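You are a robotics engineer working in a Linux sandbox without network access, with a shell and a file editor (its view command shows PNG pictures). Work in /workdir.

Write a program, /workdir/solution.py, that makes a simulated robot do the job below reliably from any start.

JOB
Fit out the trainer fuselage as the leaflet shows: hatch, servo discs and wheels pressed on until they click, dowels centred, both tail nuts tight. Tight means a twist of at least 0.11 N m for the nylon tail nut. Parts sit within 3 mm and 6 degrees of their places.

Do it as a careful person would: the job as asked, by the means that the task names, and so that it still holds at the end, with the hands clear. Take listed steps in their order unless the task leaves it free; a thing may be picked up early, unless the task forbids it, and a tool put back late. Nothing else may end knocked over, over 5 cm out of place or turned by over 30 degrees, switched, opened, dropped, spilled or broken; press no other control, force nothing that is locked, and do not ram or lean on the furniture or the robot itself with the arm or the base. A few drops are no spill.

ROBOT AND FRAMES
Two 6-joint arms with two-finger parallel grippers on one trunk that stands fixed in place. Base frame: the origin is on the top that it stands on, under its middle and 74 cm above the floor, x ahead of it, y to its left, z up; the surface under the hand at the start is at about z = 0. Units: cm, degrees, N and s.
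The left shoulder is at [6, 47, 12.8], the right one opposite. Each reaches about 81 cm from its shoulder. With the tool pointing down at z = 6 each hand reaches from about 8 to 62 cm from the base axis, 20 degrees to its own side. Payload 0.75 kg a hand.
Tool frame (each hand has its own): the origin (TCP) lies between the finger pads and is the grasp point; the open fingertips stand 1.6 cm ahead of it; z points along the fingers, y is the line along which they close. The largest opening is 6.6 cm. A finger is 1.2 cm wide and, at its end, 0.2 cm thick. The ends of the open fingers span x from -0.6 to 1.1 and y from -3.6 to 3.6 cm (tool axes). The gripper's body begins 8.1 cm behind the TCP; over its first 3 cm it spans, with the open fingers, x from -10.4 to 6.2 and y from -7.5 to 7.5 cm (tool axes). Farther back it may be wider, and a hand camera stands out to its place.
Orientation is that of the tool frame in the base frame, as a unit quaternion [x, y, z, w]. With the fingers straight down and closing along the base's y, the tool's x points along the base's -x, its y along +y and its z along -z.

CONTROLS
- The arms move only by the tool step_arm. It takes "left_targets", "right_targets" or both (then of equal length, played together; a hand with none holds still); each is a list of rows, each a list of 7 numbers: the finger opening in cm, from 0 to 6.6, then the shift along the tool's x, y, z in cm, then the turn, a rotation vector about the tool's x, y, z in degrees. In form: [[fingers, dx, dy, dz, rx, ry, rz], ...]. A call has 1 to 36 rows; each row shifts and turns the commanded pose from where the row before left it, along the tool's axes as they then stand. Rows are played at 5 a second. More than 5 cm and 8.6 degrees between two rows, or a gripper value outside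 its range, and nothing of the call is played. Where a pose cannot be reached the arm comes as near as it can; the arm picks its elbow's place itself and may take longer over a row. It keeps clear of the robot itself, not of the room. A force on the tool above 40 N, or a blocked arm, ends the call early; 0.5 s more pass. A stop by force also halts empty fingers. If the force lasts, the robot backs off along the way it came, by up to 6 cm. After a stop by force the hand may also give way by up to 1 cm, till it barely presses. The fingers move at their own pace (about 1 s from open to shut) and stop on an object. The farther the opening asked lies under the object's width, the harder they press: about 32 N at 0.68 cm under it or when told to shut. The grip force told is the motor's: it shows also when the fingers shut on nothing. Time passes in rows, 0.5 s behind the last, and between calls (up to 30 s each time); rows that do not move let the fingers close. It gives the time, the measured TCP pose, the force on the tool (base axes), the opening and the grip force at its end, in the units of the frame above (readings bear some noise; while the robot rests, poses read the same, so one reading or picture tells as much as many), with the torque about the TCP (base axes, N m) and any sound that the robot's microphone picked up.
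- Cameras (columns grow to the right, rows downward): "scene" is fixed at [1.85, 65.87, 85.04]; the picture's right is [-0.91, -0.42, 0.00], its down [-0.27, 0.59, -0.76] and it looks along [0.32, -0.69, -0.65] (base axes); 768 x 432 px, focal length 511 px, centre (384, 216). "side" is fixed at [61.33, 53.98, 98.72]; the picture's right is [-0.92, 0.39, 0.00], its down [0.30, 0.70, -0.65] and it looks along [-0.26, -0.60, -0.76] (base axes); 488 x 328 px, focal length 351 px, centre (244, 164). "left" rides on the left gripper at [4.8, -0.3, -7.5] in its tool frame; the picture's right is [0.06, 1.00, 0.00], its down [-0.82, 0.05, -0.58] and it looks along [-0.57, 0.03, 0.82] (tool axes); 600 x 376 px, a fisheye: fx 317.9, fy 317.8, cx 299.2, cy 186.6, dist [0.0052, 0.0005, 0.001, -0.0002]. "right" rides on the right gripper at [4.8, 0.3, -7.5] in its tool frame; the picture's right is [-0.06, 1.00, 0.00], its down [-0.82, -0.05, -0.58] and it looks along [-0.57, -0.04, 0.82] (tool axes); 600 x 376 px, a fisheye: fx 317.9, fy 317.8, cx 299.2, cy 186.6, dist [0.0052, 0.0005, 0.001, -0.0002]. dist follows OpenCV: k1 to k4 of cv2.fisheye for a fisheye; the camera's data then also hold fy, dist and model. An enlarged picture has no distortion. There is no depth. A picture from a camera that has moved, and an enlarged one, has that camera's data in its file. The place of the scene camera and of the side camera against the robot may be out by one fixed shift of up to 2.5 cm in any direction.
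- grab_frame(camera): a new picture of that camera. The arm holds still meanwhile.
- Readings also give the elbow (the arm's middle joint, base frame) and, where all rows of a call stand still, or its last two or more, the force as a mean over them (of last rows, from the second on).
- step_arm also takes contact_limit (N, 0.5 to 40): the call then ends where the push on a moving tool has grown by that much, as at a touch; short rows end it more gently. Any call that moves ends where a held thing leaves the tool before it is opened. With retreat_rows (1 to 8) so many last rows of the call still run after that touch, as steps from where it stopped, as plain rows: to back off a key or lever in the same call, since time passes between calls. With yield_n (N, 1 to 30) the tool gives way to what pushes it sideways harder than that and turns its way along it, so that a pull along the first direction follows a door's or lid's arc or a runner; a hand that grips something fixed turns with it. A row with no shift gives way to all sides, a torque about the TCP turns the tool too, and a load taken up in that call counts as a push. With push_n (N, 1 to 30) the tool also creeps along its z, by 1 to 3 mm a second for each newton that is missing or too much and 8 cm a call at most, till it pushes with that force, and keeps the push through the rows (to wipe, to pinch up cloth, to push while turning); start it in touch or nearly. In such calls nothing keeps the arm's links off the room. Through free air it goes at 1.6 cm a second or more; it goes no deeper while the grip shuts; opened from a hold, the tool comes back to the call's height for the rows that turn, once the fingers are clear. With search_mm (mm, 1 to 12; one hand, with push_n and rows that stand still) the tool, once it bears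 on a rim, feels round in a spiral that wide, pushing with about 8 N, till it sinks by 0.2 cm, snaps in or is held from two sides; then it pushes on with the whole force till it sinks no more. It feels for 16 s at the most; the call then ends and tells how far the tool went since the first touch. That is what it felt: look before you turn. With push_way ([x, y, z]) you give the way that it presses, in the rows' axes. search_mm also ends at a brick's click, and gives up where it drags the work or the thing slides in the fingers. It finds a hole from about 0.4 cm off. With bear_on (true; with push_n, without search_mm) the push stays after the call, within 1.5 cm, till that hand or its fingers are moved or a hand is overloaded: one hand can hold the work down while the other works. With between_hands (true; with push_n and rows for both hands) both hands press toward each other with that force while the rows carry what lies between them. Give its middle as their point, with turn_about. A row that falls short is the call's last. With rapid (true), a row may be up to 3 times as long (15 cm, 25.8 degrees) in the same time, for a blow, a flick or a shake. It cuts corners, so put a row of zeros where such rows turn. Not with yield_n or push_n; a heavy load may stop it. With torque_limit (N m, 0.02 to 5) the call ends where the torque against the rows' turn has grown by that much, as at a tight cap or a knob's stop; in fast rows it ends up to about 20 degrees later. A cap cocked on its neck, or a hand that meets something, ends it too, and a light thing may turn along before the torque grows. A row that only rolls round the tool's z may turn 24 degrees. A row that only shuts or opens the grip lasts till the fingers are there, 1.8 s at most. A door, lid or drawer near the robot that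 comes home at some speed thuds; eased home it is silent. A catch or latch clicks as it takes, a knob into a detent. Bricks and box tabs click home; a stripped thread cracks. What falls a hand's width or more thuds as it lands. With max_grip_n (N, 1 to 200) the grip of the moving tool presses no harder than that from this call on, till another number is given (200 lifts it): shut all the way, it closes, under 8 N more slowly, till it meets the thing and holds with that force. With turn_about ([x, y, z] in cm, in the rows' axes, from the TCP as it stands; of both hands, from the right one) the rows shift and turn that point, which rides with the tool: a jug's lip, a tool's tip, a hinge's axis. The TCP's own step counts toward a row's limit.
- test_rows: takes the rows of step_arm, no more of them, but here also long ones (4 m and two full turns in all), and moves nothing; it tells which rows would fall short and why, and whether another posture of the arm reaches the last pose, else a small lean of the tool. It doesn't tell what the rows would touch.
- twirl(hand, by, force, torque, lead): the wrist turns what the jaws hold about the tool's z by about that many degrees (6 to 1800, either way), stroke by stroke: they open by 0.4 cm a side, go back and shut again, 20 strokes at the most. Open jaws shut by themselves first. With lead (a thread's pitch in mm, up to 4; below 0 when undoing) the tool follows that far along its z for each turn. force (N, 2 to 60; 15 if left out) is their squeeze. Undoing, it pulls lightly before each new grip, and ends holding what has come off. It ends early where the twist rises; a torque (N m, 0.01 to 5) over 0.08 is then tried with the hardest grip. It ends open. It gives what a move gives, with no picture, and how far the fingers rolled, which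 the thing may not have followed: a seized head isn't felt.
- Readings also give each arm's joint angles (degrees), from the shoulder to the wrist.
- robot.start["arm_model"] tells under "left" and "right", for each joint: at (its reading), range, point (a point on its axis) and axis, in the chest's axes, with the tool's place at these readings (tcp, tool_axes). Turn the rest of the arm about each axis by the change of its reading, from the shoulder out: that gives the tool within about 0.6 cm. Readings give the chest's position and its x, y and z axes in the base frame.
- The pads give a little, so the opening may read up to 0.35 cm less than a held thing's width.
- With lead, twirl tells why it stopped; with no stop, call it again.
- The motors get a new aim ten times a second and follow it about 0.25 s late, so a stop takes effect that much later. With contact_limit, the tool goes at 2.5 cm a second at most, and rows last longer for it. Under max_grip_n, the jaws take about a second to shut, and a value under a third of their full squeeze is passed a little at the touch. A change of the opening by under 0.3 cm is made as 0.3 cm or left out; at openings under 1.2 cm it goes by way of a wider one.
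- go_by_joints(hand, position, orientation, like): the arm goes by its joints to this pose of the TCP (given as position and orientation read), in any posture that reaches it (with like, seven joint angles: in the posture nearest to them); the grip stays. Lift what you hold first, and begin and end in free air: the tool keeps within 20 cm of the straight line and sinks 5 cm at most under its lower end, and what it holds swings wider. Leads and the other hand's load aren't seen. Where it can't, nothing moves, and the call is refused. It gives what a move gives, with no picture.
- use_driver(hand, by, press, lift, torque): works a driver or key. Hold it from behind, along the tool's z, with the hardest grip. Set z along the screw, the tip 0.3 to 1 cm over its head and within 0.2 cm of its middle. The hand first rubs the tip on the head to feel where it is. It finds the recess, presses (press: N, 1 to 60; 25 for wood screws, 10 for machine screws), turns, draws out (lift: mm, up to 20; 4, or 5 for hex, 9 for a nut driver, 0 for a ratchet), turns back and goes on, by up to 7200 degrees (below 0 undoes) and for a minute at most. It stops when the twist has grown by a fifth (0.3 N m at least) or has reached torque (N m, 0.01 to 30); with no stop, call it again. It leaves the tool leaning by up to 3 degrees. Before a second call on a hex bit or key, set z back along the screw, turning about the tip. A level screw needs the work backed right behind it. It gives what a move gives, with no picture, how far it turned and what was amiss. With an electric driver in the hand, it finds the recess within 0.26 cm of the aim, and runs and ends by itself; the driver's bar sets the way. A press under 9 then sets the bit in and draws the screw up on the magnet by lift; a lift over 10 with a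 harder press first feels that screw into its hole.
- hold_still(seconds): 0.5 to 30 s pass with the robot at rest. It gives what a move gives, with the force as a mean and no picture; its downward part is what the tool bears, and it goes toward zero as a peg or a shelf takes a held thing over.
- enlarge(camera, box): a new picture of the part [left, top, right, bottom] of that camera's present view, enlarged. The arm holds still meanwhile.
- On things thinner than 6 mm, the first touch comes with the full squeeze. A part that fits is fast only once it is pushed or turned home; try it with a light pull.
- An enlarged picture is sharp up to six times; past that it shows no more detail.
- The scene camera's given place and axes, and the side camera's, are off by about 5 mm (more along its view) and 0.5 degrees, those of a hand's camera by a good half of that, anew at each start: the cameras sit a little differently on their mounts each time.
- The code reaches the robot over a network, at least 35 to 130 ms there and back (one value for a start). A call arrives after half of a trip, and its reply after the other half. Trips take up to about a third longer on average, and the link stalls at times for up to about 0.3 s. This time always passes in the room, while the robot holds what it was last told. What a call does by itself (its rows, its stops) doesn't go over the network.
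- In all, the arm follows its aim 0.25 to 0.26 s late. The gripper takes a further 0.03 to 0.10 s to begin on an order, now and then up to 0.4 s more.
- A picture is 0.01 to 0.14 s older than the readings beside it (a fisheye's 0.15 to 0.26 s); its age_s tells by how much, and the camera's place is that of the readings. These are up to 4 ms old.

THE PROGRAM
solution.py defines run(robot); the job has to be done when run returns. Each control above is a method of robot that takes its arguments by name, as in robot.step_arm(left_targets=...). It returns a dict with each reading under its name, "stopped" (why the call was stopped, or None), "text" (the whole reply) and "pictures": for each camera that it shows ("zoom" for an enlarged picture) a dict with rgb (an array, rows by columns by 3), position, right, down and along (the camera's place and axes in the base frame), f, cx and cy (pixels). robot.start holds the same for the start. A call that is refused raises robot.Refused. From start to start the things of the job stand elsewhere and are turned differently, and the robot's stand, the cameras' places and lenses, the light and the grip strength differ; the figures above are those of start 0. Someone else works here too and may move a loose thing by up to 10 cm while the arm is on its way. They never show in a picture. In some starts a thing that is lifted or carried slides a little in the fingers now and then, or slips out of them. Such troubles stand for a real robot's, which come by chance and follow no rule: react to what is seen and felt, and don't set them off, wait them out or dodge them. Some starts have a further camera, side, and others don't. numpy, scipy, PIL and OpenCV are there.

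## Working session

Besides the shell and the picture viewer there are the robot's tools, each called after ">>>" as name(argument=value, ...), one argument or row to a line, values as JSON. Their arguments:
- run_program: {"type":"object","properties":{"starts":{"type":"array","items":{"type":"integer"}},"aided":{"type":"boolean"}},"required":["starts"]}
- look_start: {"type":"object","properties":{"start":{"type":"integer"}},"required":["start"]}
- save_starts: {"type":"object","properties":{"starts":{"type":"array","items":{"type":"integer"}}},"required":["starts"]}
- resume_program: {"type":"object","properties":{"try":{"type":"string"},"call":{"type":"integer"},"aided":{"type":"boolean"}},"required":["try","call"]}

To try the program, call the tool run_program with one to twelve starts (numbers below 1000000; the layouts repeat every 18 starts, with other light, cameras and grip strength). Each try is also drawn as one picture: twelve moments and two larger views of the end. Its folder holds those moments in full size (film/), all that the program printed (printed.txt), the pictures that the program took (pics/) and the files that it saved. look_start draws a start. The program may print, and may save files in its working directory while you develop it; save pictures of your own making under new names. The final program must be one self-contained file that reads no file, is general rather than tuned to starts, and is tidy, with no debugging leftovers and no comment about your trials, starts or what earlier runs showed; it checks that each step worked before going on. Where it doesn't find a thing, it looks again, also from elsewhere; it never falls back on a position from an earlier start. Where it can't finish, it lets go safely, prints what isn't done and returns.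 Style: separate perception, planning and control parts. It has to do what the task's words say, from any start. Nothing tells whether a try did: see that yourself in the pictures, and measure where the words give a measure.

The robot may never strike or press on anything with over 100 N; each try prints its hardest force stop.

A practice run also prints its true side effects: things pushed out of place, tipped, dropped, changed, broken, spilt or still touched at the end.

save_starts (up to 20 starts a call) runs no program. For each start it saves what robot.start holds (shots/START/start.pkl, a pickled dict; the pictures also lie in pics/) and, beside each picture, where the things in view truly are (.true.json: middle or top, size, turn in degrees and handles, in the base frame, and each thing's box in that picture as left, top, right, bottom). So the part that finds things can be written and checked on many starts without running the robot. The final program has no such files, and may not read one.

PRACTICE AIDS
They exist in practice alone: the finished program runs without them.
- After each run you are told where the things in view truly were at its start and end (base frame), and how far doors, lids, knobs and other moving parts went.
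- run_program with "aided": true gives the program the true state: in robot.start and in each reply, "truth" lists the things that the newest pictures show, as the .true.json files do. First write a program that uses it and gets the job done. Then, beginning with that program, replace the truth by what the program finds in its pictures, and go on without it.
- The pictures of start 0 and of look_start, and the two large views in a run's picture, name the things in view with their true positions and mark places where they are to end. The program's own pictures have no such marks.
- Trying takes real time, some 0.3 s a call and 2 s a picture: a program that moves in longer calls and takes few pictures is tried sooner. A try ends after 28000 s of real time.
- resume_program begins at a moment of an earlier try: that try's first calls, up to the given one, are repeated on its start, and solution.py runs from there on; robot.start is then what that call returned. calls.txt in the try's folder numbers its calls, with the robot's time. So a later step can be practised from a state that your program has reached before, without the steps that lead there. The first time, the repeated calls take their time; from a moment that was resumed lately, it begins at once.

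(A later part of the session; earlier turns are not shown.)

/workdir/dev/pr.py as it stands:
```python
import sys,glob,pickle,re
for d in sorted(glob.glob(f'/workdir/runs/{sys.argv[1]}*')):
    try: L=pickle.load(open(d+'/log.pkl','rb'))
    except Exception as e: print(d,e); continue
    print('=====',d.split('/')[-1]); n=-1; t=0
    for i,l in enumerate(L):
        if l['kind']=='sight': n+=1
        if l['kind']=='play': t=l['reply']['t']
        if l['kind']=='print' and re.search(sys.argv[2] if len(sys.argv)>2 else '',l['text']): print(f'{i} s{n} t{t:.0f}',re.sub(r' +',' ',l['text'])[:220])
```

```bash
cd /workdir && cat dev/show.py; sed -n 1,208p src/40_fit.py
```

```text
exec(open('/workdir/dev/common.py').read())
KN={k.name:k for k in [FUSELAGE,*KIT]}
def load(r):
    d=sorted(glob.glob(f'/workdir/runs/{r}*'),key=len)[0]; return pickle.load(open(d+'/log.pkl','rb'))
def pic(L,n):
    s=[l for l in L if l['kind']=='sight'][n]; return Picture({**s['data'],'rgb':cv2.imdecode(s['data']['rgb'],1)})
def overlay(L,n,gamma=0.8):
    p=pic(L,n); s=[l for l in L if l['kind']=='sight'][n]; img=(255*(p.rgb/255.)**gamma).astype(np.uint8)
    for l in L:
        if l['kind']=='fit' and l['sight']==n:
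            sol=KN[l['name']].solids if l['name'] in KN else finger_shape(s['opening'])
            img=draw(p,placed(sol,l['pose']),img=img,count=300,col=(255,0,255) if l['name']!='fuselage' else (0,255,0))
    img=np.ascontiguousarray(img[::-1,::-1]); cv2.putText(img,str(n),(5,20),0,.7,(255,255,0),2); return img
def text(L,a=0,b=9999):
    for i,l in enumerate(L):
        if not a<=i<b: continue
        by='/'.join(l.get('by','').split('/')[-3:])
        if l['kind']=='play':
            r=l['reply']; s=l['side']; T=l['tool']
            print(i,f"t{r['t']} {s[0]} {by} n{l['n']}",l['options'] or '','tip',apply(T,[.3,0,1.6]),'lag',l['joints']-l['aim'],''.join('-+'[int(w>0)] for w in l['ways']),'F',np.array(r[s+'_force']),f"o{r[s+'_gripper_width']}",r['stopped'] or '',r.get('heard') or '')
        elif l['kind']=='fit':
            d=inverse(l['guess'])@l['pose']; c=KN[l['name']].centre if l['name'] in KN and l['name']!='fuselage' else inverse(l['guess'])[:3,:]@[0,0,12,1]
            print(i,f"  fit s{l['sight']} {l['name']} q{l['quality']:.2f} n{l['count']} s{l['surprise']:.1f} d",apply(d,c)-c,np.degrees(turn_vector(d)))
        elif l['kind']=='checkpoint': print(i,'==',l['name'],'call',l['call'])
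        elif l['kind']=='call': print(i,l['name'],l['args'],l['reply']['text'][:l['reply']['text'].find('t: ')][:400],l['reply'].get('heard'))
        elif l['kind']=='homed': print(i,'  homed',l['miss'])
        elif l['kind']=='print': print(i,'>>',l['text'][:200])
if __name__=='__main__':
    L=load(sys.argv[1])
    if len(sys.argv)>2 and sys.argv[2]=='p': 
        ns=list(map(int,sys.argv[3:])); sheet([overlay(L,n) for n in ns],'/workdir/v/a.png',3 if len(ns)!=4 else 2,1 if len(ns)<=6 else .8,rot=False)
    else: text(L,*map(int,sys.argv[2:]))

# ======================================================================================================
# PERCEPTION: fitting the outline of a shape to pictures
# ======================================================================================================
class Picture:
    """A distortion-free picture with its lens data and the camera's pose as it is read."""

    def __init__(self, data):
        self.rgb, self.f, self.centre = data["rgb"], float(data["f"]), np.array([data["cx"], data["cy"]]) - 0.5
        self.size = np.array(self.rgb.shape[1::-1])
        axes = Rotation.from_matrix(np.array([data["right"], data["down"], data["along"]]).T).as_matrix()
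        self.camera = pose(data["position"], axes)
        self.levels = {}

    def project(self, points):
        return points[..., :2] / np.maximum(points[..., 2:], 1e-3) * self.f + self.centre

    def rays(self, pixels):
        return np.concatenate([(pixels - self.centre) / self.f, np.ones(pixels.shape[:-1] + (1,))], axis=-1)

    def contains(self, pixels, margin=0):
        return np.all((pixels >= margin) & (pixels <= self.size - 1 - margin), axis=-1)

    def read(self, pixels, blur):
        """Colours at these pixels (rows x columns x 2) of the picture blurred by that much."""
        if blur not in self.levels:
            self.levels[blur] = cv2.GaussianBlur(self.rgb.astype(np.float32), (0, 0), blur)
        return cv2.remap(self.levels[blur], pixels.astype(np.float32), None, cv2.INTER_LINEAR, borderMode=cv2.BORDER_REPLICATE)


def tone(log_colours):
    """Log colours as brightness and two hue values, the hue weighted as the more dependable."""
    return log_colours @ np.array([[0.33, 0.9, 0.5], [0.34, -0.9, 0.5], [0.33, 0.0, -1.0]], np.float32)


class Outline:
    """Points on the visible edges of solids (given in the camera's frame), with the change of colour due at each."""

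    def __init__(self, picture, solids, count, scale=1.0):
        ends, source = [np.zeros((0, 2, 3))], [np.zeros((0, 3), int)]
        for index, solid in enumerate(solids):
            if solid.traced:
                facing = (solid.planes[:, 3] > 0)[solid.sides]
                pairs = solid.ends[(facing[:, 0] != facing[:, 1]) | (solid.sharp & facing[:, 0])]
                ends.append(solid.points[pairs])
                source.append(np.c_[np.full(len(pairs), index), pairs])
        ends, source = np.concatenate(ends), np.concatenate(source)
        low, high = self.clipped(picture, ends)
        along = ends[:, 1] - ends[:, 0]
        first, last = ends[:, 0] + low[:, None] * along, ends[:, 0] + high[:, None] * along
        chord = picture.project(last) - picture.project(first)
        length = np.linalg.norm(chord, axis=1) * (high > low)
        total = np.r_[0, np.cumsum(length)]
        marks = np.arange(1.0, total[-1], max(2.5 * scale, total[-1] / (3 * count)))
        edge = np.searchsorted(total, marks) - 1
        share = (marks - total[edge]) / length[edge]
        share = share * first[edge, 2] / (share * first[edge, 2] + (1 - share) * last[edge, 2])
        share = low[edge] + share * (high - low)[edge]
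        points = ends[edge, 0] + share[:, None] * along[edge]
        pixels, normals = picture.project(points), unit(chord[edge] @ [[0, 1], [-1, 0]])
        rays = picture.rays(np.concatenate([pixels, pixels + 1.2 * scale * normals, pixels - 1.2 * scale * normals]))
        depth, paint, face = (np.array(np.split(a, 3)) for a in cast(solids, rays))
        depth = np.minimum(depth, 1e3)
        gap = np.abs(np.sum(face[1] * (rays[2 * len(points):] * depth[2][:, None] - points), axis=1))
        crease = (np.sum(face[1] * face[2], axis=1) < 0.7) | (gap > 0.3)
        visible = (depth[0] > points[:, 2] - 0.04) & (depth[1:].min(0) > points[:, 2] - 0.5)
        keep = visible & ((paint[1] != paint[2]) | crease)
        change = tone(LOG_COLOURS[paint[1]] - LOG_COLOURS[paint[2]]) * [0.6, 1, 1]
        contrast = np.linalg.norm(change, axis=1)
        self.known = ((contrast > 0.12) & ~CHANGEABLE[paint[1]] & ~CHANGEABLE[paint[2]])[keep]
        self.weight = np.where(self.known, np.clip(0.5 + contrast[keep], 0, 1), 0.45)
        self.change, self.source, self.share = unit(change)[keep], source[edge][keep], share[keep]
        self.picture, self.points, self.pixels, self.normals = picture, points[keep], pixels[keep], normals[keep]

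    @staticmethod
    def clipped(picture, ends):
        """The stretch of each edge that lies in the picture."""
        (left, top, _), (right, bottom, _) = picture.rays(np.array([[3.0, 3.0], picture.size - 4.0]))
        inside = ends @ np.array([[1, 0, -left], [-1, 0, right], [0, 1, -top], [0, -1, bottom]]).T
        slope = inside[:, 1] - inside[:, 0]
        slope[slope == 0] = 1e-12
        crossing = -inside[:, 0] / slope
        return np.where(slope > 0, crossing, 0).max(1).clip(0, 1), np.where(slope < 0, crossing, 1).min(1).clip(0, 1)

    def gradient(self):
        """Pixels that each point moves across its edge, per centimetre along the camera's axes."""
        flat = self.normals * self.picture.f / self.points[:, 2:]
        return np.c_[flat, -np.sum(flat * self.points[:, :2], axis=1) / self.points[:, 2]]

    def jacobian(self):
        gradient = self.gradient()
        return np.c_[gradient, np.cross(self.points, gradient)]

    def response(self, reach, scale):
        """How much the picture looks like the due edge at whole steps of `scale` pixels to either side."""
        steps = np.arange(-reach - 1, reach + 2) * scale
        pixels = self.pixels[:, None] + steps[:, None] * self.normals[:, None]
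        tangent = (self.normals @ [[0, 1], [-1, 0]])[:, None] * scale
        colours = sum(self.picture.read(pixels + side * tangent, 0.7 * scale) for side in (-1, 0, 1)) / 3
        rise = tone((colours[:, 2:] - colours[:, :-2]) / (colours[:, 1:-1].mean(2, keepdims=True) + 20))
        plain = tone(colours[:, 2:] - colours[:, :-2])
        signed = np.einsum("ijk,ik->ij", rise, self.change)
        size = np.linalg.norm(rise, axis=2)
        strength = np.where(self.known[:, None], np.maximum(signed, 0.12 * size), size)
        sharpness = np.linalg.norm(plain, axis=2)
        return strength / (strength + 0.07) * self.picture.contains(pixels[:, 1:-1], 1), sharpness


class Evidence:
    """The edges found across an outline's points: for each point, the best few offsets and their scores."""

    def __init__(self, outline, reach, scale):
        score, sharpness = outline.response(reach, scale)
        middle, before, after = sharpness[:, 1:-1], sharpness[:, :-2], sharpness[:, 2:]
        peaks = np.where((middle >= before) & (middle > after), score[:, 1:-1], 0)
        peaks = np.clip((peaks - 0.15) / 0.7, 0, 1)
        order = np.argsort(-peaks, axis=1)[:, :8]
        take = lambda values: np.take_along_axis(values, order, 1)
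        vertex = 0.5 * (take(before) - take(after)) / np.minimum(take(before + after - 2 * middle), -1e-6)
        self.offsets = (order + 1 - reach + vertex.clip(-0.5, 0.5)) * scale
        self.scores = take(peaks)

    def match(self, predicted, width):
        """For each point the edge that goes best with the predicted offset, and how well."""
        merit = self.scores * np.exp(-0.5 * ((self.offsets - predicted[:, None]) / width[:, None]) ** 2)
        best, rows = merit.argmax(1), np.arange(len(merit))
        return self.offsets[rows, best], merit[rows, best]


class Fit:
    """A pose in the camera's frame, its covariance, and the share of the outline that the pictures bear out."""

    def __init__(self, found, covariance, quality=0.0, count=0, surprise=0.0):
        self.pose, self.covariance, self.quality, self.count, self.surprise = found, covariance, quality, count, surprise

    def spread(self, point):
        """Deviation of the place of a point of the shape, in centimetres."""
        return np.sqrt(np.trace(carried(self.covariance, shift(*-apply(self.pose, point)))[:3, :3]))


def search(design, evidence, weight, scale):
    """Promising starts, in units of the prior's deviations, from a grid over its most telling directions."""
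    _, sizes, axes = np.linalg.svd(design, full_matrices=False)
    sizes = sizes / np.sqrt(len(design))
    step = 1.5 * scale
    while np.prod(2 * np.floor(2.8 * sizes / step) + 1) > 6000:
        step *= 1.15
    ticks = [np.arange(-n, n + 1) * step / max(size, 1e-9) for size in sizes for n in [int(2.8 * size / step)]]
    grid = np.array(list(itertools.product(*ticks))) @ axes
    grid = grid[np.sum(grid ** 2, axis=1) < 13]
    some = np.arange(0, len(design), 1 + len(design) // 300)
    reach = int(np.abs(evidence.offsets).max() / scale) + 3
    offsets = np.arange(-reach, reach + 1) * scale
    field = (evidence.scores[some, :, None] * np.exp(-0.5 * ((evidence.offsets[some, :, None] - offsets) / step) ** 2)).max(1)
    cells = np.rint(grid @ design[some].T / scale).astype(int).clip(-reach, reach) + reach
    merit = field[np.arange(len(some)), cells] @ weight[some] / weight[some].sum() - 0.003 * np.sum(grid ** 2, axis=1)
    starts = []
    for index in np.argsort(-merit)[:200]:
        if len(starts) < 6 and all(np.sqrt(np.mean((design @ (grid[index] - s)) ** 2)) > 2 * step for s in starts):
            starts.append(grid[index])
    return starts, step


def settle(design, evidence, weight, start, prior_offset, widths, noise):
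    """Robust least squares from a start; gives the step, its information matrix and each point's merit."""
    step = start
    for width in widths:
        offsets, merit = evidence.match(design @ step, width * np.ones(len(design)))
        share = weight * merit / noise ** 2
        information = design.T @ (design * share[:, None]) + np.eye(len(step))
        step = np.linalg.solve(information, design.T @ (share * offsets) - prior_offset)
    return step, information, evidence.match(design @ step, widths[-1] * np.ones(len(design)))[1]


def fit(pictures, solids, guess, covariance, others=(), count=450):
    """Fits solids to pictures taken from one place. `guess` is their pose in the camera's frame, `covariance` that of
    a twist in that frame, and `others` are solids in that frame which may hide them or lie behind them."""
    values, vectors = np.linalg.eigh(covariance)
    root = vectors * np.sqrt(np.maximum(values, 1e-14))
    others = placed(others, np.eye(4), traced=False)
    found, state, left, result = guess, np.zeros(6), np.eye(6), Fit(guess, covariance)
    calm = 0
    for _ in range(9):
        scene = placed(solids, found) + others
        outlines = [o for o in (Outline(p, scene, count) for p in pictures) if len(o.points)]
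        if sum(len(o.points) for o in outlines) < 15:
            return Fit(guess, covariance)
        design = np.vstack([o.jacobian() for o in outlines]) @ root
        motion = np.sqrt(np.mean(np.sum((design @ left) ** 2, axis=1)))
        scale = 1 if motion < 6 else 2 if motion < 20 else 3 if motion < 40 else 5
        reach = int(np.clip(3.2 * motion / scale + 4, 5, 60))
        parts = [Evidence(o, reach, scale) for o in outlines]
        evidence, weight = parts[0], np.concatenate([o.weight for o in outlines])
        evidence.offsets, evidence.scores = np.vstack([e.offsets for e in parts]), np.vstack([e.scores for e in parts])
        noise = 0.35 * scale * np.sqrt(max(1.0, len(design) / 40))
        starts, width = search(design @ left, evidence, weight, scale) if motion > 2 else ([np.zeros(6)], 1.5)
        widths = np.geomspace(1.3 * width, 0.9 * scale, 7)
        trials = [settle(design, evidence, weight, left @ start, state, widths, noise) for start in starts]
        step, information, merit = max(trials, key=lambda t: t[2] @ weight / weight.sum() - 0.004 * np.sum((state + t[0]) ** 2))
        state = state + step
        found = twist_pose(root @ step) @ found
        moved = np.sqrt(np.mean((design @ step) ** 2))
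        result = Fit(found, root @ np.linalg.inv(information) @ root.T, merit @ weight / weight.sum(), len(design), np.linalg.norm(state))
        calm = calm + 1 if scale == 1 and moved < 1.0 else 0
        if calm >= 2 or (calm and moved < 0.25):
            break
        left = left * min(0.6, max(0.3 * moved, 0.7 * scale) / max(motion, 1e-6))
    return result
```

```bash
cd /workdir && python3 dev/show.py 026_start12 296 318 | cut -c1-190 | grep -v homed; python3 dev/show.py 026_start12 383 505 | cut -c1-190 | grep -v "homed" | head -70; python3 dev/show.py 026_start12 p 44 45 54 59 63 66
```

```text
296 >> servo disc grip miss [-0.04  0.04 -0.09] width -0.2 tilt 14.44 right 32.9
297 t293.6 r carry_out/slide/follow n5  tip [-35.13   9.58   3.7 ] lag [ 0.07  1.29  1.07  0.12 -0.21 -0.22] ---++- F [-1.6 -0.2 -3.8] o2.2  
299   fit s44 servo disc q0.30 n137 s0.8 d [-0.01  0.06 -0.01] [-1.1   0.52  1.01]
300   fit s44 servo disc q0.31 n137 s0.8 d [-0.01  0.06 -0.01] [-0.87  0.77  0.53]
301   fit s44 servo disc q0.19 n179 s1.9 d [-0.46  0.11  1.45] [-0.79 21.5  -1.12]
302 >> servo disc 3 TROUBLE it is not in the hand as it was at [-34.99   9.53   0.51] from [-34.99   9.53   0.51]
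303 t295.1 r go/travel/follow n3  tip [-35.     9.51   2.71] lag [-0.43  0.35 -0.02  0.12  0.04 -0.44] +++--+ F [ 0.6 -0.3  2.4] o2.2  
305   fit s45 servo disc q0.53 n135 s0.5 d [-0.    0.06 -0.01] [ 0.05 -0.2   0.33]
306   fit s45 servo disc q0.53 n136 s0.7 d [-0.    0.06 -0.01] [-0.04 -0.1  -0.34]
307   fit s45 fuselage q0.74 n876 s1.7 d [ 0.03  0.01 -0.03] [-0.21  0.03 -0.08]
312   fit s46 servo disc q0.61 n136 s0.2 d [-0.    0.    0.01] [ 0.14 -0.01 -0.39]
313   fit s46 servo disc q0.63 n135 s0.1 d [-0.   -0.    0.01] [-0.21  0.14 -0.05]
314   fit s46 fuselage q0.69 n756 s3.5 d [-0.03 -0.11 -0.01] [-0.18 -0.11 -0.12]
317 >> spot try 0 miss [ 0.01 -0.03  0.01]
383 >> dowel grip miss [-0.29 -0.04 -0.29] width -0.17 tilt 19.79 right 33.0
384 t361.8 r carry_out/slide/follow n5  tip [-11.51  18.45   4.49] lag [ 0.08  2.18  0.69  0.17  0.07 -0.14] ---++- F [ 0.6  2.7 -3.7] o0.46  
386   fit s54 dowel q0.64 n74 s2.9 d [-0.01  0.11  0.22] [1.46 0.19 2.39]
387   fit s54 dowel q0.67 n65 s2.4 d [-0.06  0.16 -0.01] [ 4.24 -1.35  1.77]
388 t363.8 r go/travel/follow n6  tip [-13.61  16.32  11.09] lag [ 0.15  1.66  1.42  0.28 -0.21 -0.14] ----++ F [ 0.2  0.6 -3.1] o0.46  
390   fit s55 dowel q0.40 n49 s3.6 d [ 0.77  0.28 -0.22] [ 4.34 -1.03  6.58]
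391   fit s55 dowel q0.21 n45 s4.3 d [ 0.25  0.52 -1.92] [ 8.33 -0.53 -2.87]
392   fit s55 dowel q0.42 n39 s4.5 d [ 0.96 -0.77  0.44] [-16.14   4.43   9.92]
393   fit s55 fuselage q0.71 n123 s1.4 d [ 0.01 -0.03 -0.02] [-0.11  0.17 -0.12]
398   fit s56 dowel q0.39 n54 s3.0 d [ 0.2   0.22 -0.06] [ 4.36 -0.58  2.35]
399   fit s56 dowel q0.25 n37 s4.0 d [0.39 0.67 0.68] [-13.84   2.55  -1.2 ]
400   fit s56 dowel q0.27 n48 s2.3 d [0.75 1.28 2.21] [-25.45   6.67   2.1 ]
401   fit s56 fuselage q0.73 n164 s2.1 d [-0.03 -0.06 -0.04] [-0.1   0.06 -0.02]
407   fit s57 dowel q0.45 n52 s1.7 d [0.06 0.16 0.25] [-0.88 -0.81 -0.38]
408   fit s57 dowel q0.62 n25 s2.9 d [ 0.27 -0.66  0.25] [0.85 4.44 1.23]
409   fit s57 fuselage q0.73 n184 s2.7 d [-0.   -0.07  0.  ] [-0.14 -0.14 -0.13]
415   fit s58 dowel q0.57 n29 s1.0 d [-0.04  0.04  0.2 ] [-1.76 -0.33 -0.5 ]
416   fit s58 dowel q0.60 n27 s1.7 d [ 0.04 -0.35  0.34] [-5.43  1.52  1.4 ]
417   fit s58 fuselage q0.73 n190 s3.2 d [-0.03  0.   -0.05] [-0.03  0.27  0.15]
420 >> front dowel try 0 miss [ 0.05 -0.14 -0.05]
423   fit s59 dowel q0.49 n27 s1.5 d [ 0.26  0.1  -0.15] [ 2.32 -0.09  2.45]
424   fit s59 dowel q0.60 n30 s3.7 d [0.65 1.47 0.54] [3.29 1.73 2.71]
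425   fit s59 fuselage q0.72 n178 s3.0 d [-0.03 -0.08  0.05] [-0.18 -0.05 -0.12]
426 t379.1 r enter/wiggle/push n11  tip [-14.22  13.72   9.13] lag [ 1.36  1.26  0.59  0.71 -0.06  0.39] -+-+-- F [-3.4  3.2  0.5] o0.46  
428 >> wiggled [ 0.52  0.29 -0.1 ]
433   fit s60 dowel q0.44 n27 s2.2 d [ 0.49  0.05 -0.17] [1.22 2.02 4.55]
434   fit s60 dowel q0.50 n24 s3.2 d [ 0.42 -0.58 -1.25] [ 8.59 -3.3   5.38]
435   fit s60 dowel q0.00 n0 s0.0 d [0. 0. 0.] [0. 0. 0.]
436   fit s60 fuselage q0.72 n204 s4.5 d [ 0.16  0.09 -0.07] [ 0.03 -0.03  0.22]
442   fit s61 dowel q0.50 n25 s2.0 d [ 0.4   0.06 -0.19] [2.08 1.16 3.84]
443   fit s61 dowel q0.53 n27 s2.1 d [0.35 0.2  0.05] [0.42 3.58 2.74]
444   fit s61 fuselage q0.74 n226 s2.0 d [0.01 0.07 0.01] [-0.   -0.02  0.07]
450   fit s62 dowel q0.37 n25 s1.0 d [-0.09 -0.01  0.1 ] [-1.24 -1.55 -0.47]
451   fit s62 dowel q0.44 n27 s3.2 d [-0.08 -1.14 -1.32] [ 7.54 -3.12  4.23]
452   fit s62 dowel q0.15 n66 s2.0 d [0.7  1.46 0.56] [1.82 1.05 0.18]
453   fit s62 fuselage q0.76 n247 s1.6 d [ 0.02 -0.03  0.  ] [-0.07 -0.09 -0.08]
456 >> front dowel try 1 miss [ 0.18  0.1  -0.05]
458 t394.5 r enter/wiggle/push n11  tip [-14.4   13.05   9.6 ] lag [1.68 0.99 0.42 1.   0.17 0.07] -+-+-- F [-5.8 -2.4 -0.5] o0.46  
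460 >> wiggled [ 0.28 -0.2  -0.04]
465   fit s63 dowel q0.00 n0 s0.0 d [0. 0. 0.] [0. 0. 0.]
466   fit s63 dowel q0.31 n38 s2.0 d [ 0.15  0.04 -0.2 ] [ 1.37 -0.23  0.44]
467   fit s63 dowel q0.23 n45 s2.6 d [ 0.9   1.18 -1.28] [18.62 -7.15  2.82]
468 >> front dowel TROUBLE it is not in the hand as it was at [-10.12  13.79   1.75] from [-10.12  13.79   1.75]
469 t399.2 r put_back/slide/follow n4  tip [-14.46  15.01   9.57] lag [-0.38  1.99 -0.01  0.36 -0.2  -0.53] +-++++ F [ 2.2  8.3 -0.8] o0.46  
470 t401.2 r go/travel/follow n7  tip [-11.77  16.57   2.25] lag [-0.5   0.07 -0.14 -0.25  0.17  0.32] +++--- F [0.1 0.1 7.6] o0.46  
472   fit s64 dowel q0.39 n38 s2.3 d [0.34 0.15 0.02] [ 1.82 -0.75  4.67]
473   fit s64 dowel q0.28 n51 s2.6 d [-0.14 -0.15  0.42] [-4.41 -0.67  3.16]
474   fit s64 dowel q0.41 n48 s2.3 d [ 0.13 -0.07 -0.24] [ 2.45 -4.22  5.21]
475   fit s64 fuselage q0.87 n55 s3.8 d [-0.09  0.12  0.08] [ 0.22  0.08 -0.18]
480   fit s65 dowel q0.39 n41 s2.6 d [ 0.37  0.14 -0.27] [3.65 0.19 3.23]
481   fit s65 dowel q0.38 n44 s2.7 d [ 0.62  0.17 -0.1 ] [1.83 2.54 5.53]
482   fit s65 dowel q0.29 n52 s2.6 d [ 0.86  0.55 -2.15] [23.86 -9.83  6.92]
483   fit s65 fuselage q0.86 n76 s1.2 d [-0.01  0.03  0.03] [-0.04 -0.06 -0.1 ]
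489   fit s66 dowel q0.42 n44 s2.5 d [ 0.44 -0.01 -0.  ] [-0.35  0.35  4.72]
490   fit s66 dowel q0.45 n44 s2.0 d [ 0.18 -0.29 -0.16] [0.05 1.5  3.67]
491   fit s66 dowel q0.51 n44 s2.6 d [ 0.34 -0.18  0.04] [-1.66  4.05  4.63]
492   fit s66 fuselage q0.79 n82 s2.8 d [-0.07  0.01  0.01] [-0.    0.17 -0.26]
493 t410.1 r fit_part/recover/set_fingers n1  tip [-10.98  16.16   2.47] lag [ 0.03 -0.06 -0.04 -0.57  0.    0.08] -++--+ F [0.3 0.9 2.9] o1.74  
494 t411.9 r back_off/slide/follow n6  tip [-11.29  16.71   4.84] lag [-0.05  1.46 -0.05  0.05 -0.06 -0.1 ] ---++- F [-0.7 -0.3 -3.6] o1.77  
495 t418.2 r go/travel/follow n28  tip [-53.03  17.32  26.77] lag [-1.09  0.48 -0.06  1.03 -0.31 -0.8 ] --+++- F [2.5 1.2 2.6] o1.77  
496 t423.3 l go/travel/follow n22  tip [-4.14 16.39 28.81] lag [ 0.05  0.23  1.   -0.08  0.21 -0.12] -+-+-+ F [-1.3  3.3 -1.6] o6.61  
498   fit s67 fuselage q0.80 n580 s1.8 d [-0.07 -0.08  0.09] [-0.3   0.14  0.02]
499   fit s67 receiver q0.78 n80 s0.3 d [ 0.02 -0.02  0.01] [-0.04  0.02  0.02]
500   fit s67 battery pack q0.96 n59 s2.7 d [-0.35  0.08 -0.11] [-0.07 -0.03 -0.28]
501 >> front dowel NOT SEATED
502 t428.6 l go/travel/follow n16  tip [-14.41  19.66   4.38] lag [-0.06  0.01  1.59 -0.26 -0.12 -0.03] -+-+-- F [-0.7  9.2  0.2] o2.2  
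504   fit s68 dowel q0.87 n91 s1.4 d [ 0.04 -0.13 -0.15] [ 0.04 -0.08  0.35]
```

View /workdir/v/a.png

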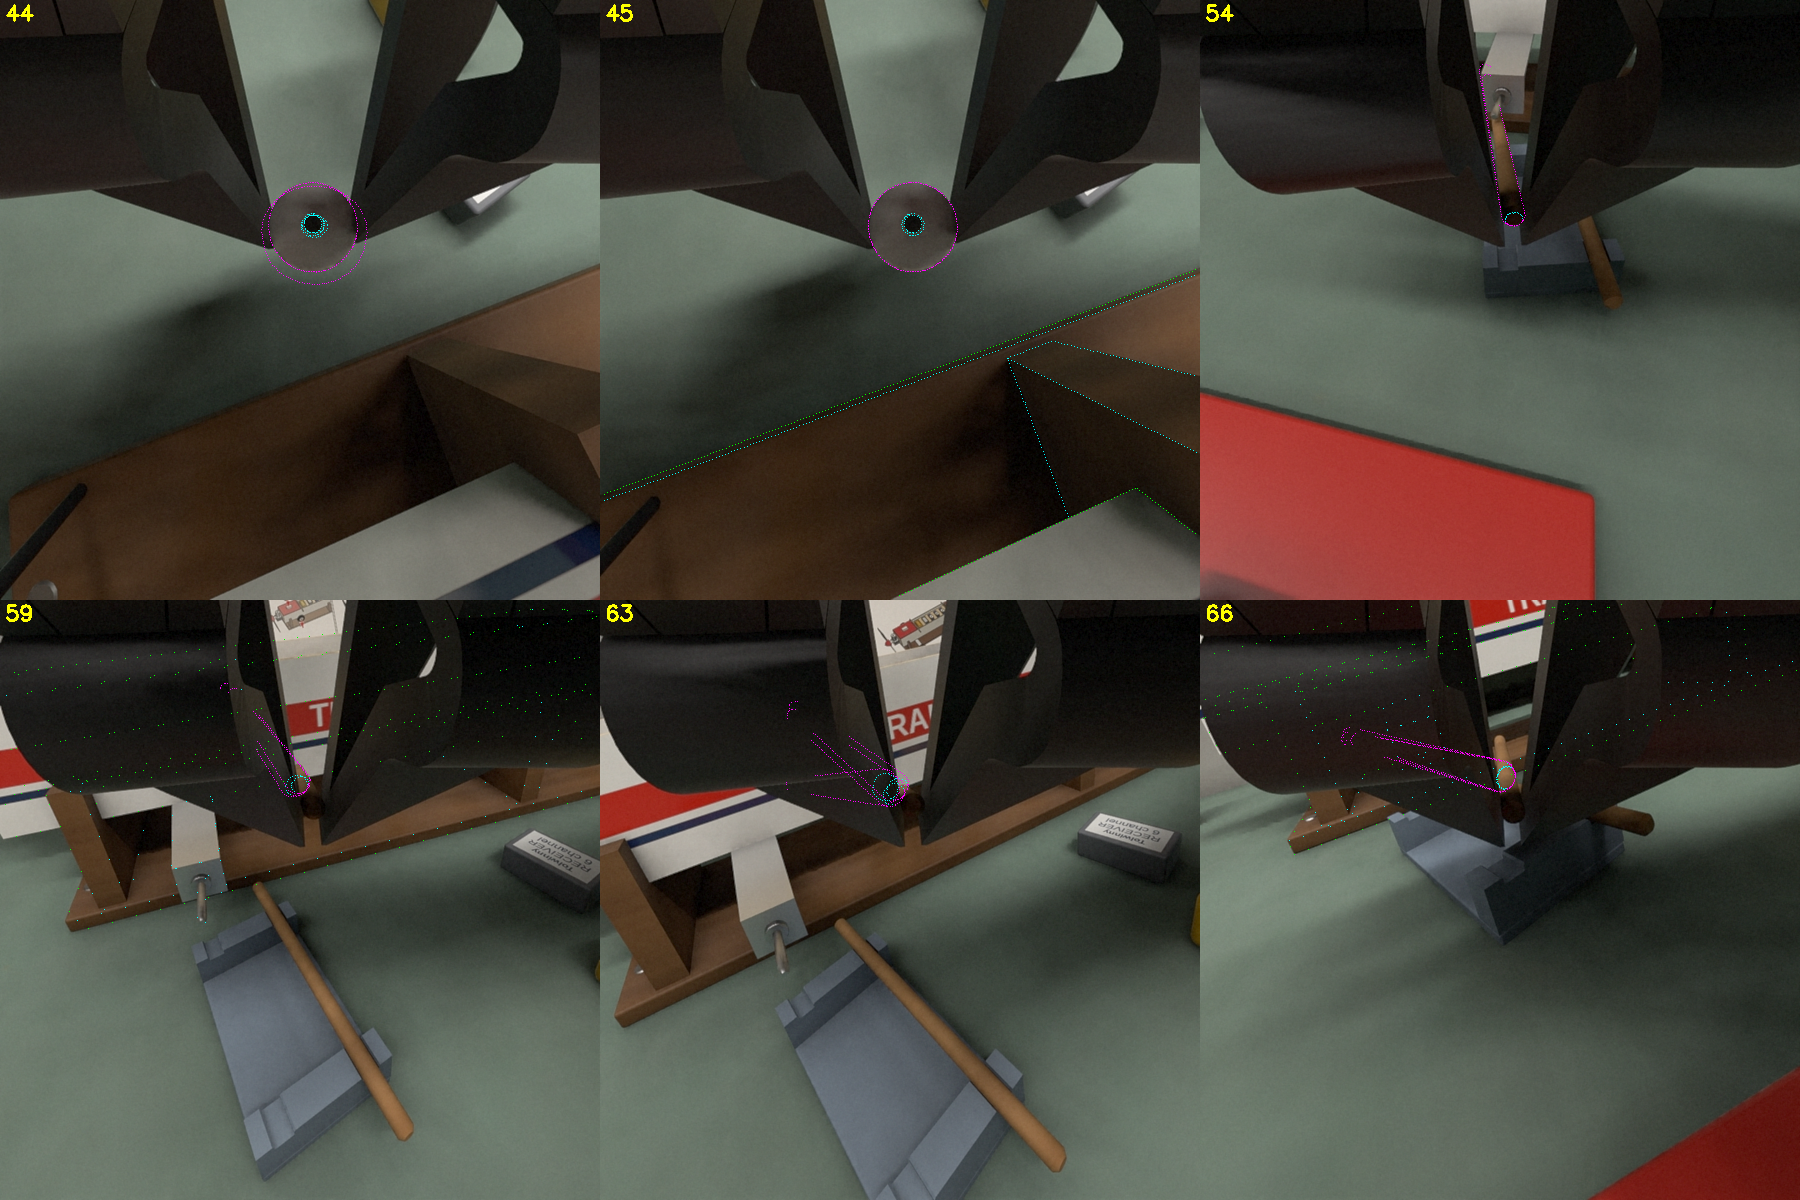

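```bash
cd /workdir && python3 dev/show.py 026_start12 373 385 | cut -c1-190; python3 dev/show.py 026_start12 p 7 53 55 56 57 70; tail -30 runs/026_start12/printed.txt | cut -c1-300; ls runs/026_start12
```

```text
373 == front dowel call 226
374 t355.1 r go/travel/follow n21  tip [-11.64  20.13   4.47] lag [-0.26  0.02  0.91  0.07 -0.26 -0.19] +++--+ F [0.2 0.9 2.7] o2.23  
376   fit s53 dowel q0.90 n144 s1.4 d [ 0.   -0.13 -0.09] [-0.21  0.01  0.2 ]
377   homed [0.26 0.21 0.3 ]
378   homed [0.22 0.07 0.11]
379   homed [-0.08  0.   -0.09]
380   homed [-0.22  0.14 -0.23]
381   homed [-0.35  0.02 -0.25]
382 t360.3 r carry_out/take/set_fingers n1  tip [-11.57  18.65   0.98] lag [ 0.22  0.63  0.59  0.28  0.28 -0.15] -++--+ F [-1.6 -2.3  1.3] o0.43  
383 >> dowel grip miss [-0.29 -0.04 -0.29] width -0.17 tilt 19.79 right 33.0
384 t361.8 r carry_out/slide/follow n5  tip [-11.51  18.45   4.49] lag [ 0.08  2.18  0.69  0.17  0.07 -0.14] ---++- F [ 0.6  2.7 -3.7] o0.46  
servo disc 3 TROUBLE it is not in the hand as it was at [-34.99   9.53   0.51] from [-34.99   9.53   0.51]
servo disc 3 NOT SEATED
front dowel TROUBLE it is not in the hand as it was at [-10.12  13.79   1.75] from [-10.12  13.79   1.75]
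front dowel NOT SEATED
front dowel NOT SEATED
rear dowel TROUBLE it is not where it was at [-13.02  12.1    1.87] from [-13.02  12.1    1.87]
rear dowel NOT SEATED
rear dowel TROUBLE it is not where it was at [-16.36  12.68   1.85] from [-16.36  12.68   1.85]
rear dowel NOT SEATED
rear dowel TROUBLE it is not where it was at [-16.4   13.35   1.86] from [-16.4   13.35   1.86]
rear dowel NOT SEATED
rear dowel TROUBLE the fingers missed it at [-16.03  12.45   1.88] from [-16.03  12.45   1.88]
notice(kind, rest, colouring):
                        ~~~~~~^^^^^^^^^^^^^^^^^^^^^^^
  File "solution.py", line 768, in notice
    template = Template(kind, apply(inverse(start), eye))
  File "solution.py", line 695, in __init__
    depth, paint, _ = cast(placed(kind.solids, inverse(view)), rays)
                      ~~~~^^^^^^^^^^^^^^^^^^^^^^^^^^^^^^^^^^^^^^^^^^
  File "solution.py", line 263, in cast
    entries = np.where(slope < 0, crossing, -np.inf)
    @array_function_from_c_func_and_dispatcher(_multiarray_umath.where)
    
TimeoutError

real 1121 cpu 94
calls.txt
film
film.png
log.pkl
pics
printed.txt
solution.py
```

View /workdir/v/a.png

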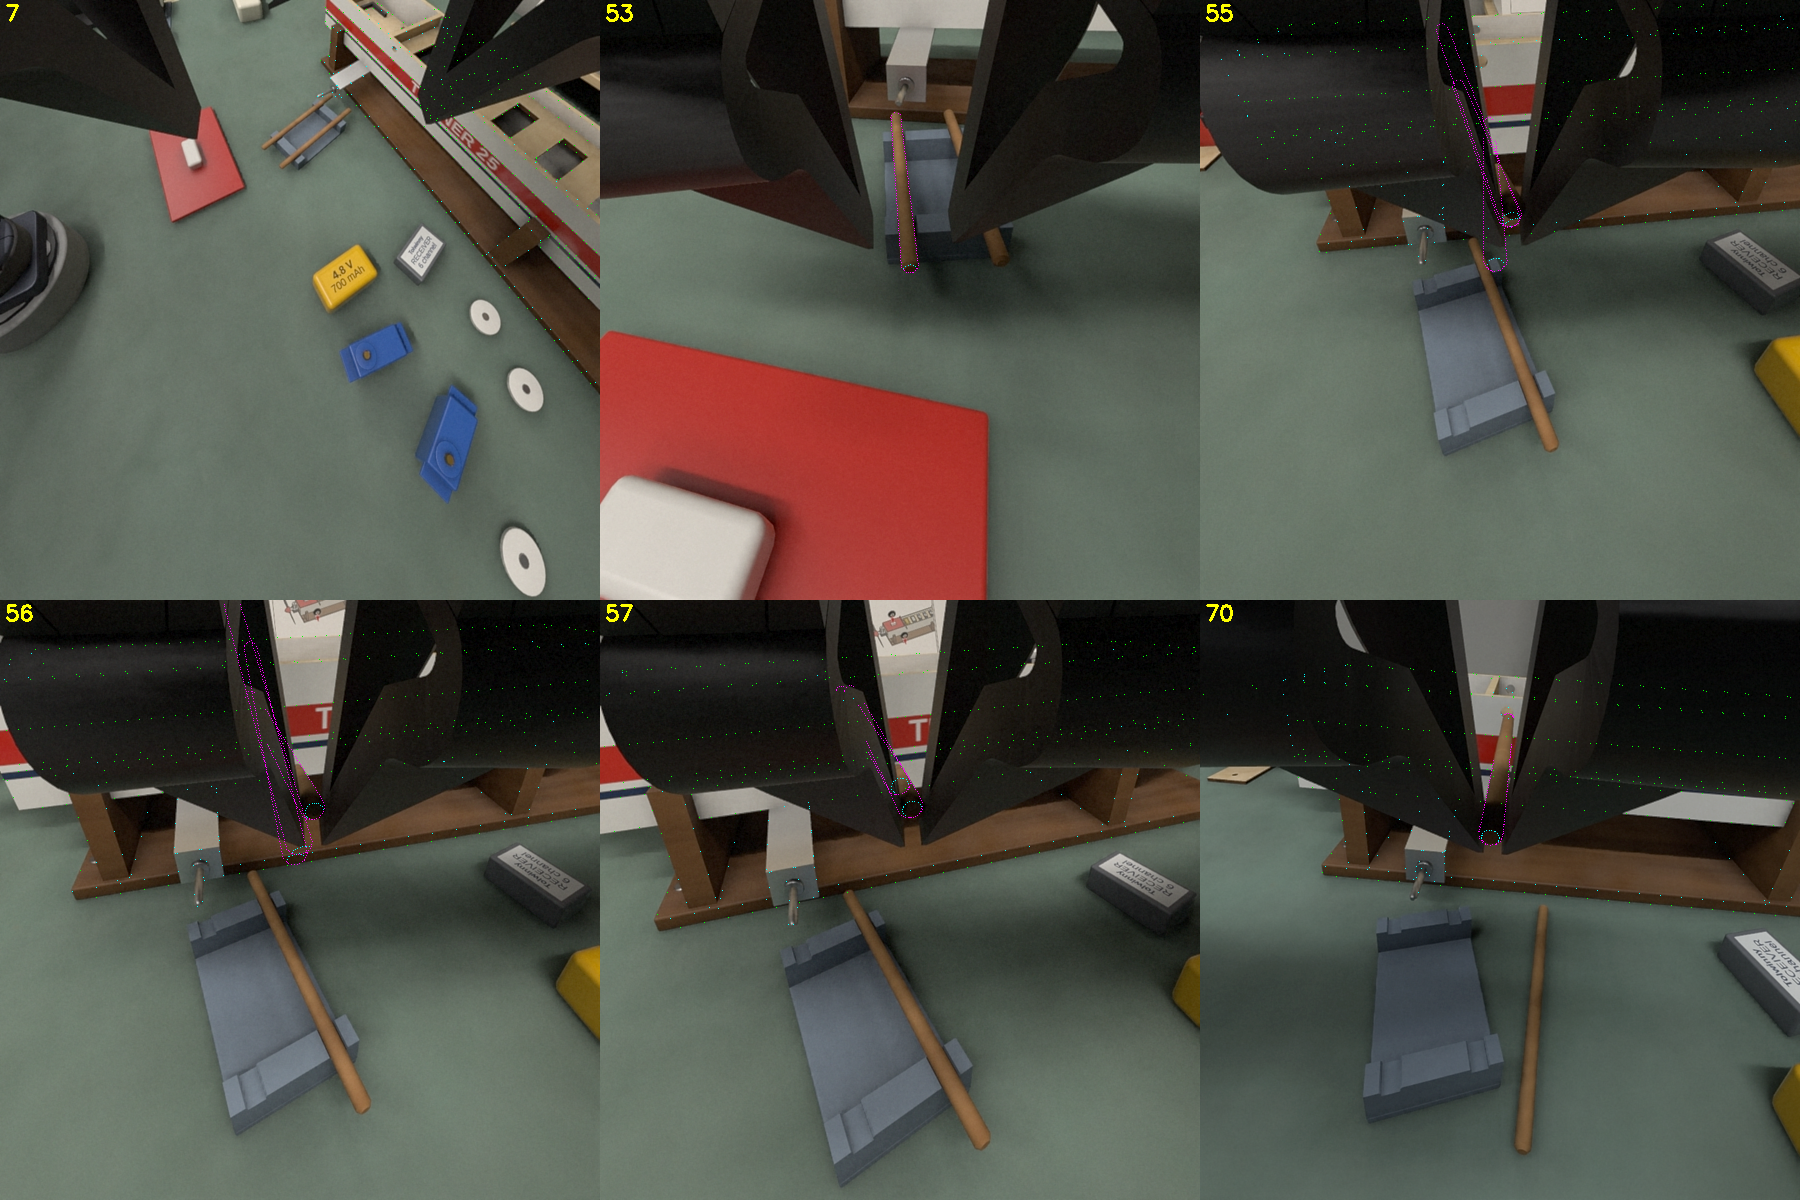

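```bash
cd /workdir && for n in 7 4 11 10 5; do python3 dev/pr.py 026_start$n 'dowel|thread|wiggled|stuck' | cut -c1-150; done
```

```text
===== 026_start7
72 s14 t116 wiggled [-0.11 -0.01 -0.69]
318 s45 t319 dowel grip miss [-0. -0.02 -0.09] width -0.16 tilt 20.13 right 33.4
353 s50 t322 front dowel try 0 miss [ 0.16 -0.09 0.01]
361 s51 t339 stuck 9.39 7.89 9.27
364 s51 t343 stuck 9.27 7.77 9.25
369 s52 t353 thread 0 [ 2.72 4.95 -0.89]
398 s53 t379 thread 1 [ 1.95 4.18 -1.24]
427 s54 t402 thread 2 [ 0.31 -0.4 0.14]
438 s54 t413 stuck 1.11 -0.05 -0.96
443 s54 t413 front dowel short 0.04 
449 s55 t419 front dowel seen 0.13 short -0.69 aside 0.02 angle 0.28
450 s55 t419 front dowel TROUBLE it is not where it was put at [-13.4 0.04 12.1 ] from [-14.82 13.37 1.79]
454 s56 t419 front dowel seen 0.18 short -0.32 aside 0.06 angle 1.27
510 s65 t484 front dowel NOT SEATED
===== 026_start4
141 s24 t186 wiggled [-0.01 -0.79 -0.13]
147 s25 t191 stuck 1.41 -0.05 0.29
150 s25 t195 stuck 0.29 -0.05 0.29
174 s27 t222 dowel grip miss [-0.07 -0.04 -0.11] width -0.13 tilt 19.99 right 28.0
200 s31 t227 front dowel try 0 miss [ 0.06 -0.07 0.04]
214 s33 t246 thread 0 [ 0.08 -0.18 -0.01]
243 s34 t268 thread 1 [ 0.04 -0.2 -0.05]
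272 s35 t291 thread 2 [ 0.04 -0.21 -0.05]
301 s36 t314 thread 3 [ 0.03 -0.26 -0.01]
330 s37 t337 thread 4 [ 0.04 -0.28 -0.05]
339 s37 t343 front dowel short -0.02 
345 s38 t347 front dowel seen 0.53 short 0.28 aside 0.02 angle 0.15
346 s38 t347 front dowel NOT SEATED
350 s39 t349 front dowel TROUBLE it is not where it was at [-13.42 0.28 12.08] from [-13.42 0.28 12.08]
354 s40 t349 front dowel seen 0.48 short 0.33 aside 0.04 angle 0.22
355 s40 t349 front dowel NOT SEATED
365 s41 t359 dowel grip miss [ 0.02 -0.05 -0.09] width -0.16 tilt 39.78 right 28.1
369 s41 t360 front dowel short 0.05 
375 s42 t364 front dowel seen 0.72 short -0.04 aside 0.03 angle 0.62
386 s43 t373 dowel grip miss [-0.02 -0.04 -0.01] width -0.13 tilt 19.71 right 28.4
413 s47 t380 rear dowel try 0 miss [ 0.01 -0.12 -0.08]
427 s49 t399 thread 0 [-0.02 -0.64 -0.05]
431 s49 t401 rear dowel short 0.03 
437 s50 t405 rear dowel seen 0.64 short 0.23 aside 0.03 angle 0.26
438 s50 t405 rear dowel NOT SEATED
448 s51 t412 dowel grip miss [-0.06 -0.06 0.02] width -0.13 tilt 10.0 right 28.0
451 s51 t414 rear dowel short 0.05 
457 s52 t417 rear dowel seen 0.6 short 0.02 aside 0.01 angle 0.39
===== 026_start11
349 s48 t336 dowel grip miss [-0.03 -0.01 -0.02] width -0.15 tilt 20.06 right 29.5
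368 s51 t341 front dowel try 0 miss [ 0.06 -0.07 0. ]
372 s51 t349 wiggled [ 0.3 -0.15 -0.11]
390 s53 t349 front dowel try 1 miss [ 0.03 -0.01 0.06]
405 s55 t370 thread 0 [ 0.05 -0.22 -0.09]
416 s55 t376 front dowel short 0.06 
422 s56 t382 front dowel seen 0.53 short 0.27 aside 0.02 angle 0.3
423 s56 t382 front dowel NOT SEATED
433 s57 t389 dowel grip miss [0.02 0.01 0.01] width -0.15 tilt 20.13 right 30.6
435 s57 t390 front dowel short -0.06 
441 s58 t393 front dowel seen 0.52 short -0.0 aside 0.06 angle 0.55
452 s59 t403 dowel grip miss [-0.08 -0.03 -0.2 ] width -0.17 tilt 19.9 right 30.3
471 s62 t409 rear dowel try 0 miss [ 0.06 -0.15 -0.02]
486 s64 t425 thread 0 [ 0.14 0.06 -0.23]
495 s64 t433 rear dowel short 0.02 
501 s65 t436 rear dowel seen 0.5 short -0.03 aside 0.02 angle 0.38
552 s71 t485 wiggled [-0.11 0.76 -0.02]
620 s78 t542 wiggled [ 0.1 -1.14 -0.13]
===== 026_start10
322 s45 t310 dowel grip miss [ 0.18 -0.06 0.15] width -0.17 tilt 20.64 right 33.1
349 s49 t315 front dowel try 0 miss [ 0.08 -0.14 -0.05]
353 s49 t326 wiggled [-0.21 -1.26 0.24]
366 s51 t336 thread 0 [ 0.04 -0.36 0.01]
375 s51 t341 front dowel short -0.01 
381 s52 t346 front dowel seen 0.66 short 0.23 aside 0.01 angle 0.36
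382 s52 t346 front dowel NOT SEATED
392 s53 t354 dowel grip miss [ 0.04 -0.08 -0.02] width -0.13 tilt 20.28 right 33.1
394 s53 t355 front dowel short -0.06 
400 s54 t358 front dowel seen 0.54 short 0.01 aside 0.04 angle 0.4
411 s55 t367 dowel grip miss [ 0.1 -0.08 0. ] width -0.17 tilt 20.51 right 33.2
430 s58 t374 rear dowel try 0 miss [-0.01 -0.14 0. ]
444 s60 t389 thread 0 [-0.04 -0.58 -0.15]
447 s60 t391 rear dowel short -0.03 
453 s61 t394 rear dowel seen 0.58 short 0.21 aside 0.0 angle 0.2
454 s61 t394 rear dowel NOT SEATED
464 s62 t401 dowel grip miss [-0.02 -0. -0.1 ] width -0.17 tilt 10.16 right 32.8
466 s62 t402 rear dowel short -0.01 
472 s63 t405 rear dowel seen 0.58 short -0.0 aside 0.03 angle 0.41
507 s67 t448 wiggled [-0.14 -0.06 1.17]
535 s70 t463 wiggled [-0.23 -0.06 1.19]
600 s78 t527 wiggled [0.03 0.56 0.02]
===== 026_start5
351 s49 t328 dowel grip miss [-0.2 0.01 -0.27] width -0.15 tilt 20.04 right 33.2
370 s52 t333 front dowel try 0 miss [ 0.08 -0.1 -0.01]
384 s54 t348 thread 0 [ 0.02 -0.29 0.06]
390 s54 t352 front dowel short 0.04 
396 s55 t355 front dowel seen 0.58 short 0.22 aside 0.02 angle 0.3
397 s55 t355 front dowel NOT SEATED
407 s56 t362 dowel grip miss [-0.05 -0.03 -0.09] width -0.12 tilt 20.29 right 33.0
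413 s56 t363 front dowel short 0.08 
419 s57 t368 front dowel seen 0.57 short 0.06 aside 0.01 angle 0.08
430 s58 t377 dowel grip miss [-0.04 -0.12 -0.08] width -0.15 tilt 20.19 right 32.9
449 s61 t384 rear dowel try 0 miss [ 0.01 -0.15 -0.01]
464 s63 t400 thread 0 [ 0.09 -0.2 -0.14]
470 s63 t404 rear dowel short -0.05 
476 s64 t407 rear dowel seen 0.54 short 0.16 aside 0.03 angle 0.27
527 s70 t451 wiggled [-0.08 0. 1.21]
```

```bash
cd /workdir && python3 dev/show.py 026_start7 318 370 | cut -c1-170 | grep -v "homed"; python3 dev/show.py 026_start7 p 47 50 51 52 53 55
```

```text
318 >> dowel grip miss [-0.   -0.02 -0.09] width -0.16 tilt 20.13 right 33.4
319 t320.2 r carry_out/slide/follow n5  tip [-14.03  18.32   4.73] lag [ 0.34  1.71  1.14 -0.   -0.24  0.49] ---++- F [ 0.4 -0.3 -3.7] o0.48  
321   fit s46 dowel q0.43 n128 s2.1 d [0.23 0.11 0.49] [-2.5   0.64  1.88]
322   fit s46 dowel q0.80 n84 s1.7 d [ 0.01 -0.44 -1.05] [ 6.92 -0.95 -0.02]
323 t322.1 r go/travel/follow n6  tip [-13.4   17.02  12.05] lag [-0.31  1.78  0.8   0.42  0.21  0.17] +---+- F [ 0.5  3.2 -1.4] o0.48  
325   fit s47 dowel q0.75 n82 s0.2 d [-0.01  0.02 -0.03] [ 0.37 -0.17 -0.05]
326   fit s47 dowel q0.71 n87 s0.2 d [-0.01 -0.03 -0.05] [0.27 0.29 0.  ]
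327   fit s47 fuselage q0.74 n155 s2.3 d [-0.03 -0.01 -0.02] [-0.35  0.15 -0.15]
332   fit s48 dowel q0.77 n84 s0.1 d [-0.   -0.01 -0.01] [ 0.02 -0.25 -0.  ]
333   fit s48 dowel q0.78 n86 s0.0 d [ 0.  0. -0.] [ 0.01  0.08 -0.03]
334   fit s48 fuselage q0.74 n177 s1.8 d [-0.02 -0.02 -0.05] [-0.09  0.06 -0.05]
340   fit s49 dowel q0.79 n84 s0.2 d [-0.    0.02  0.  ] [ 0.12 -0.1  -0.1 ]
341   fit s49 dowel q0.79 n84 s0.1 d [-0.   -0.04 -0.02] [-0.11  0.04  0.  ]
342   fit s49 fuselage q0.75 n174 s1.3 d [-0.01 -0.01 -0.  ] [-0.06  0.   -0.1 ]
348   fit s50 dowel q0.75 n86 s0.7 d [ 0.   -0.06  0.07] [-1.07 -0.95  0.12]
349   fit s50 dowel q0.75 n86 s0.4 d [ 0.   -0.12  0.03] [-1.2  -0.28  0.13]
350   fit s50 fuselage q0.77 n162 s1.6 d [ 0.01  0.05 -0.02] [ 0.02  0.01 -0.01]
353 >> front dowel try 0 miss [ 0.16 -0.09  0.01]
356   fit s51 dowel q0.80 n75 s1.0 d [-0.01  0.08 -0.1 ] [ 1.65  1.   -0.1 ]
357   fit s51 dowel q0.82 n71 s0.4 d [-0.01  0.14 -0.09] [ 2.02  0.11 -0.15]
358   fit s51 fuselage q0.76 n168 s1.0 d [-0.   -0.03 -0.01] [-0.06 -0.01 -0.02]
359 t335.9 r advance/stroke/follow n5  tip [-12.87  14.72  11.73] lag [1.64 0.59 0.72 1.12 0.47 0.71] -+-+-- F [-7.  -6.1  0.2] o0.48  
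360 t338.7 r advance/wiggle/push n11  tip [-13.02  14.69  11.74] lag [ 1.87  1.34  0.23  1.2   0.1  -0.1 ] -+-+-- F [-5.5  3.8  0.5] o0.48  
361 >> stuck 9.39 7.89 9.27
362 t340.3 r advance/stroke/follow n5  tip [-12.98  14.69  11.62] lag [1.73 0.48 1.11 1.07 0.38 0.43] -+-+-- F [-6.3 -7.  -1.5] o0.48  
363 t343.1 r advance/wiggle/push n11  tip [-13.13  14.67  11.63] lag [ 1.87  1.32  0.47  1.16  0.09 -0.15] -+-+-- F [-4.9  0.3 -1. ] o0.48  
364 >> stuck 9.27 7.77 9.25
365 t346.9 r thread/stroke/follow n16  tip [-11.33  14.55  11.32] lag [6.19 0.42 1.32 2.62 0.72 1.08] -+-+-- F [-19.2  -8.9  -0.2] o0.67  
367   fit s52 fuselage q0.73 n151 s1.2 d [ 0.04  0.02 -0.  ] [-0.01 -0.03  0.04]
368 t353.2 r thread/stroke/follow n27  tip [-11.15  12.55  11.27] lag [5.87 0.43 1.34 3.24 0.58 0.31] -+---- F [-19.6  -9.7   0.6] o0.48  
369 >> thread 0 [ 2.72  4.95 -0.89]
```

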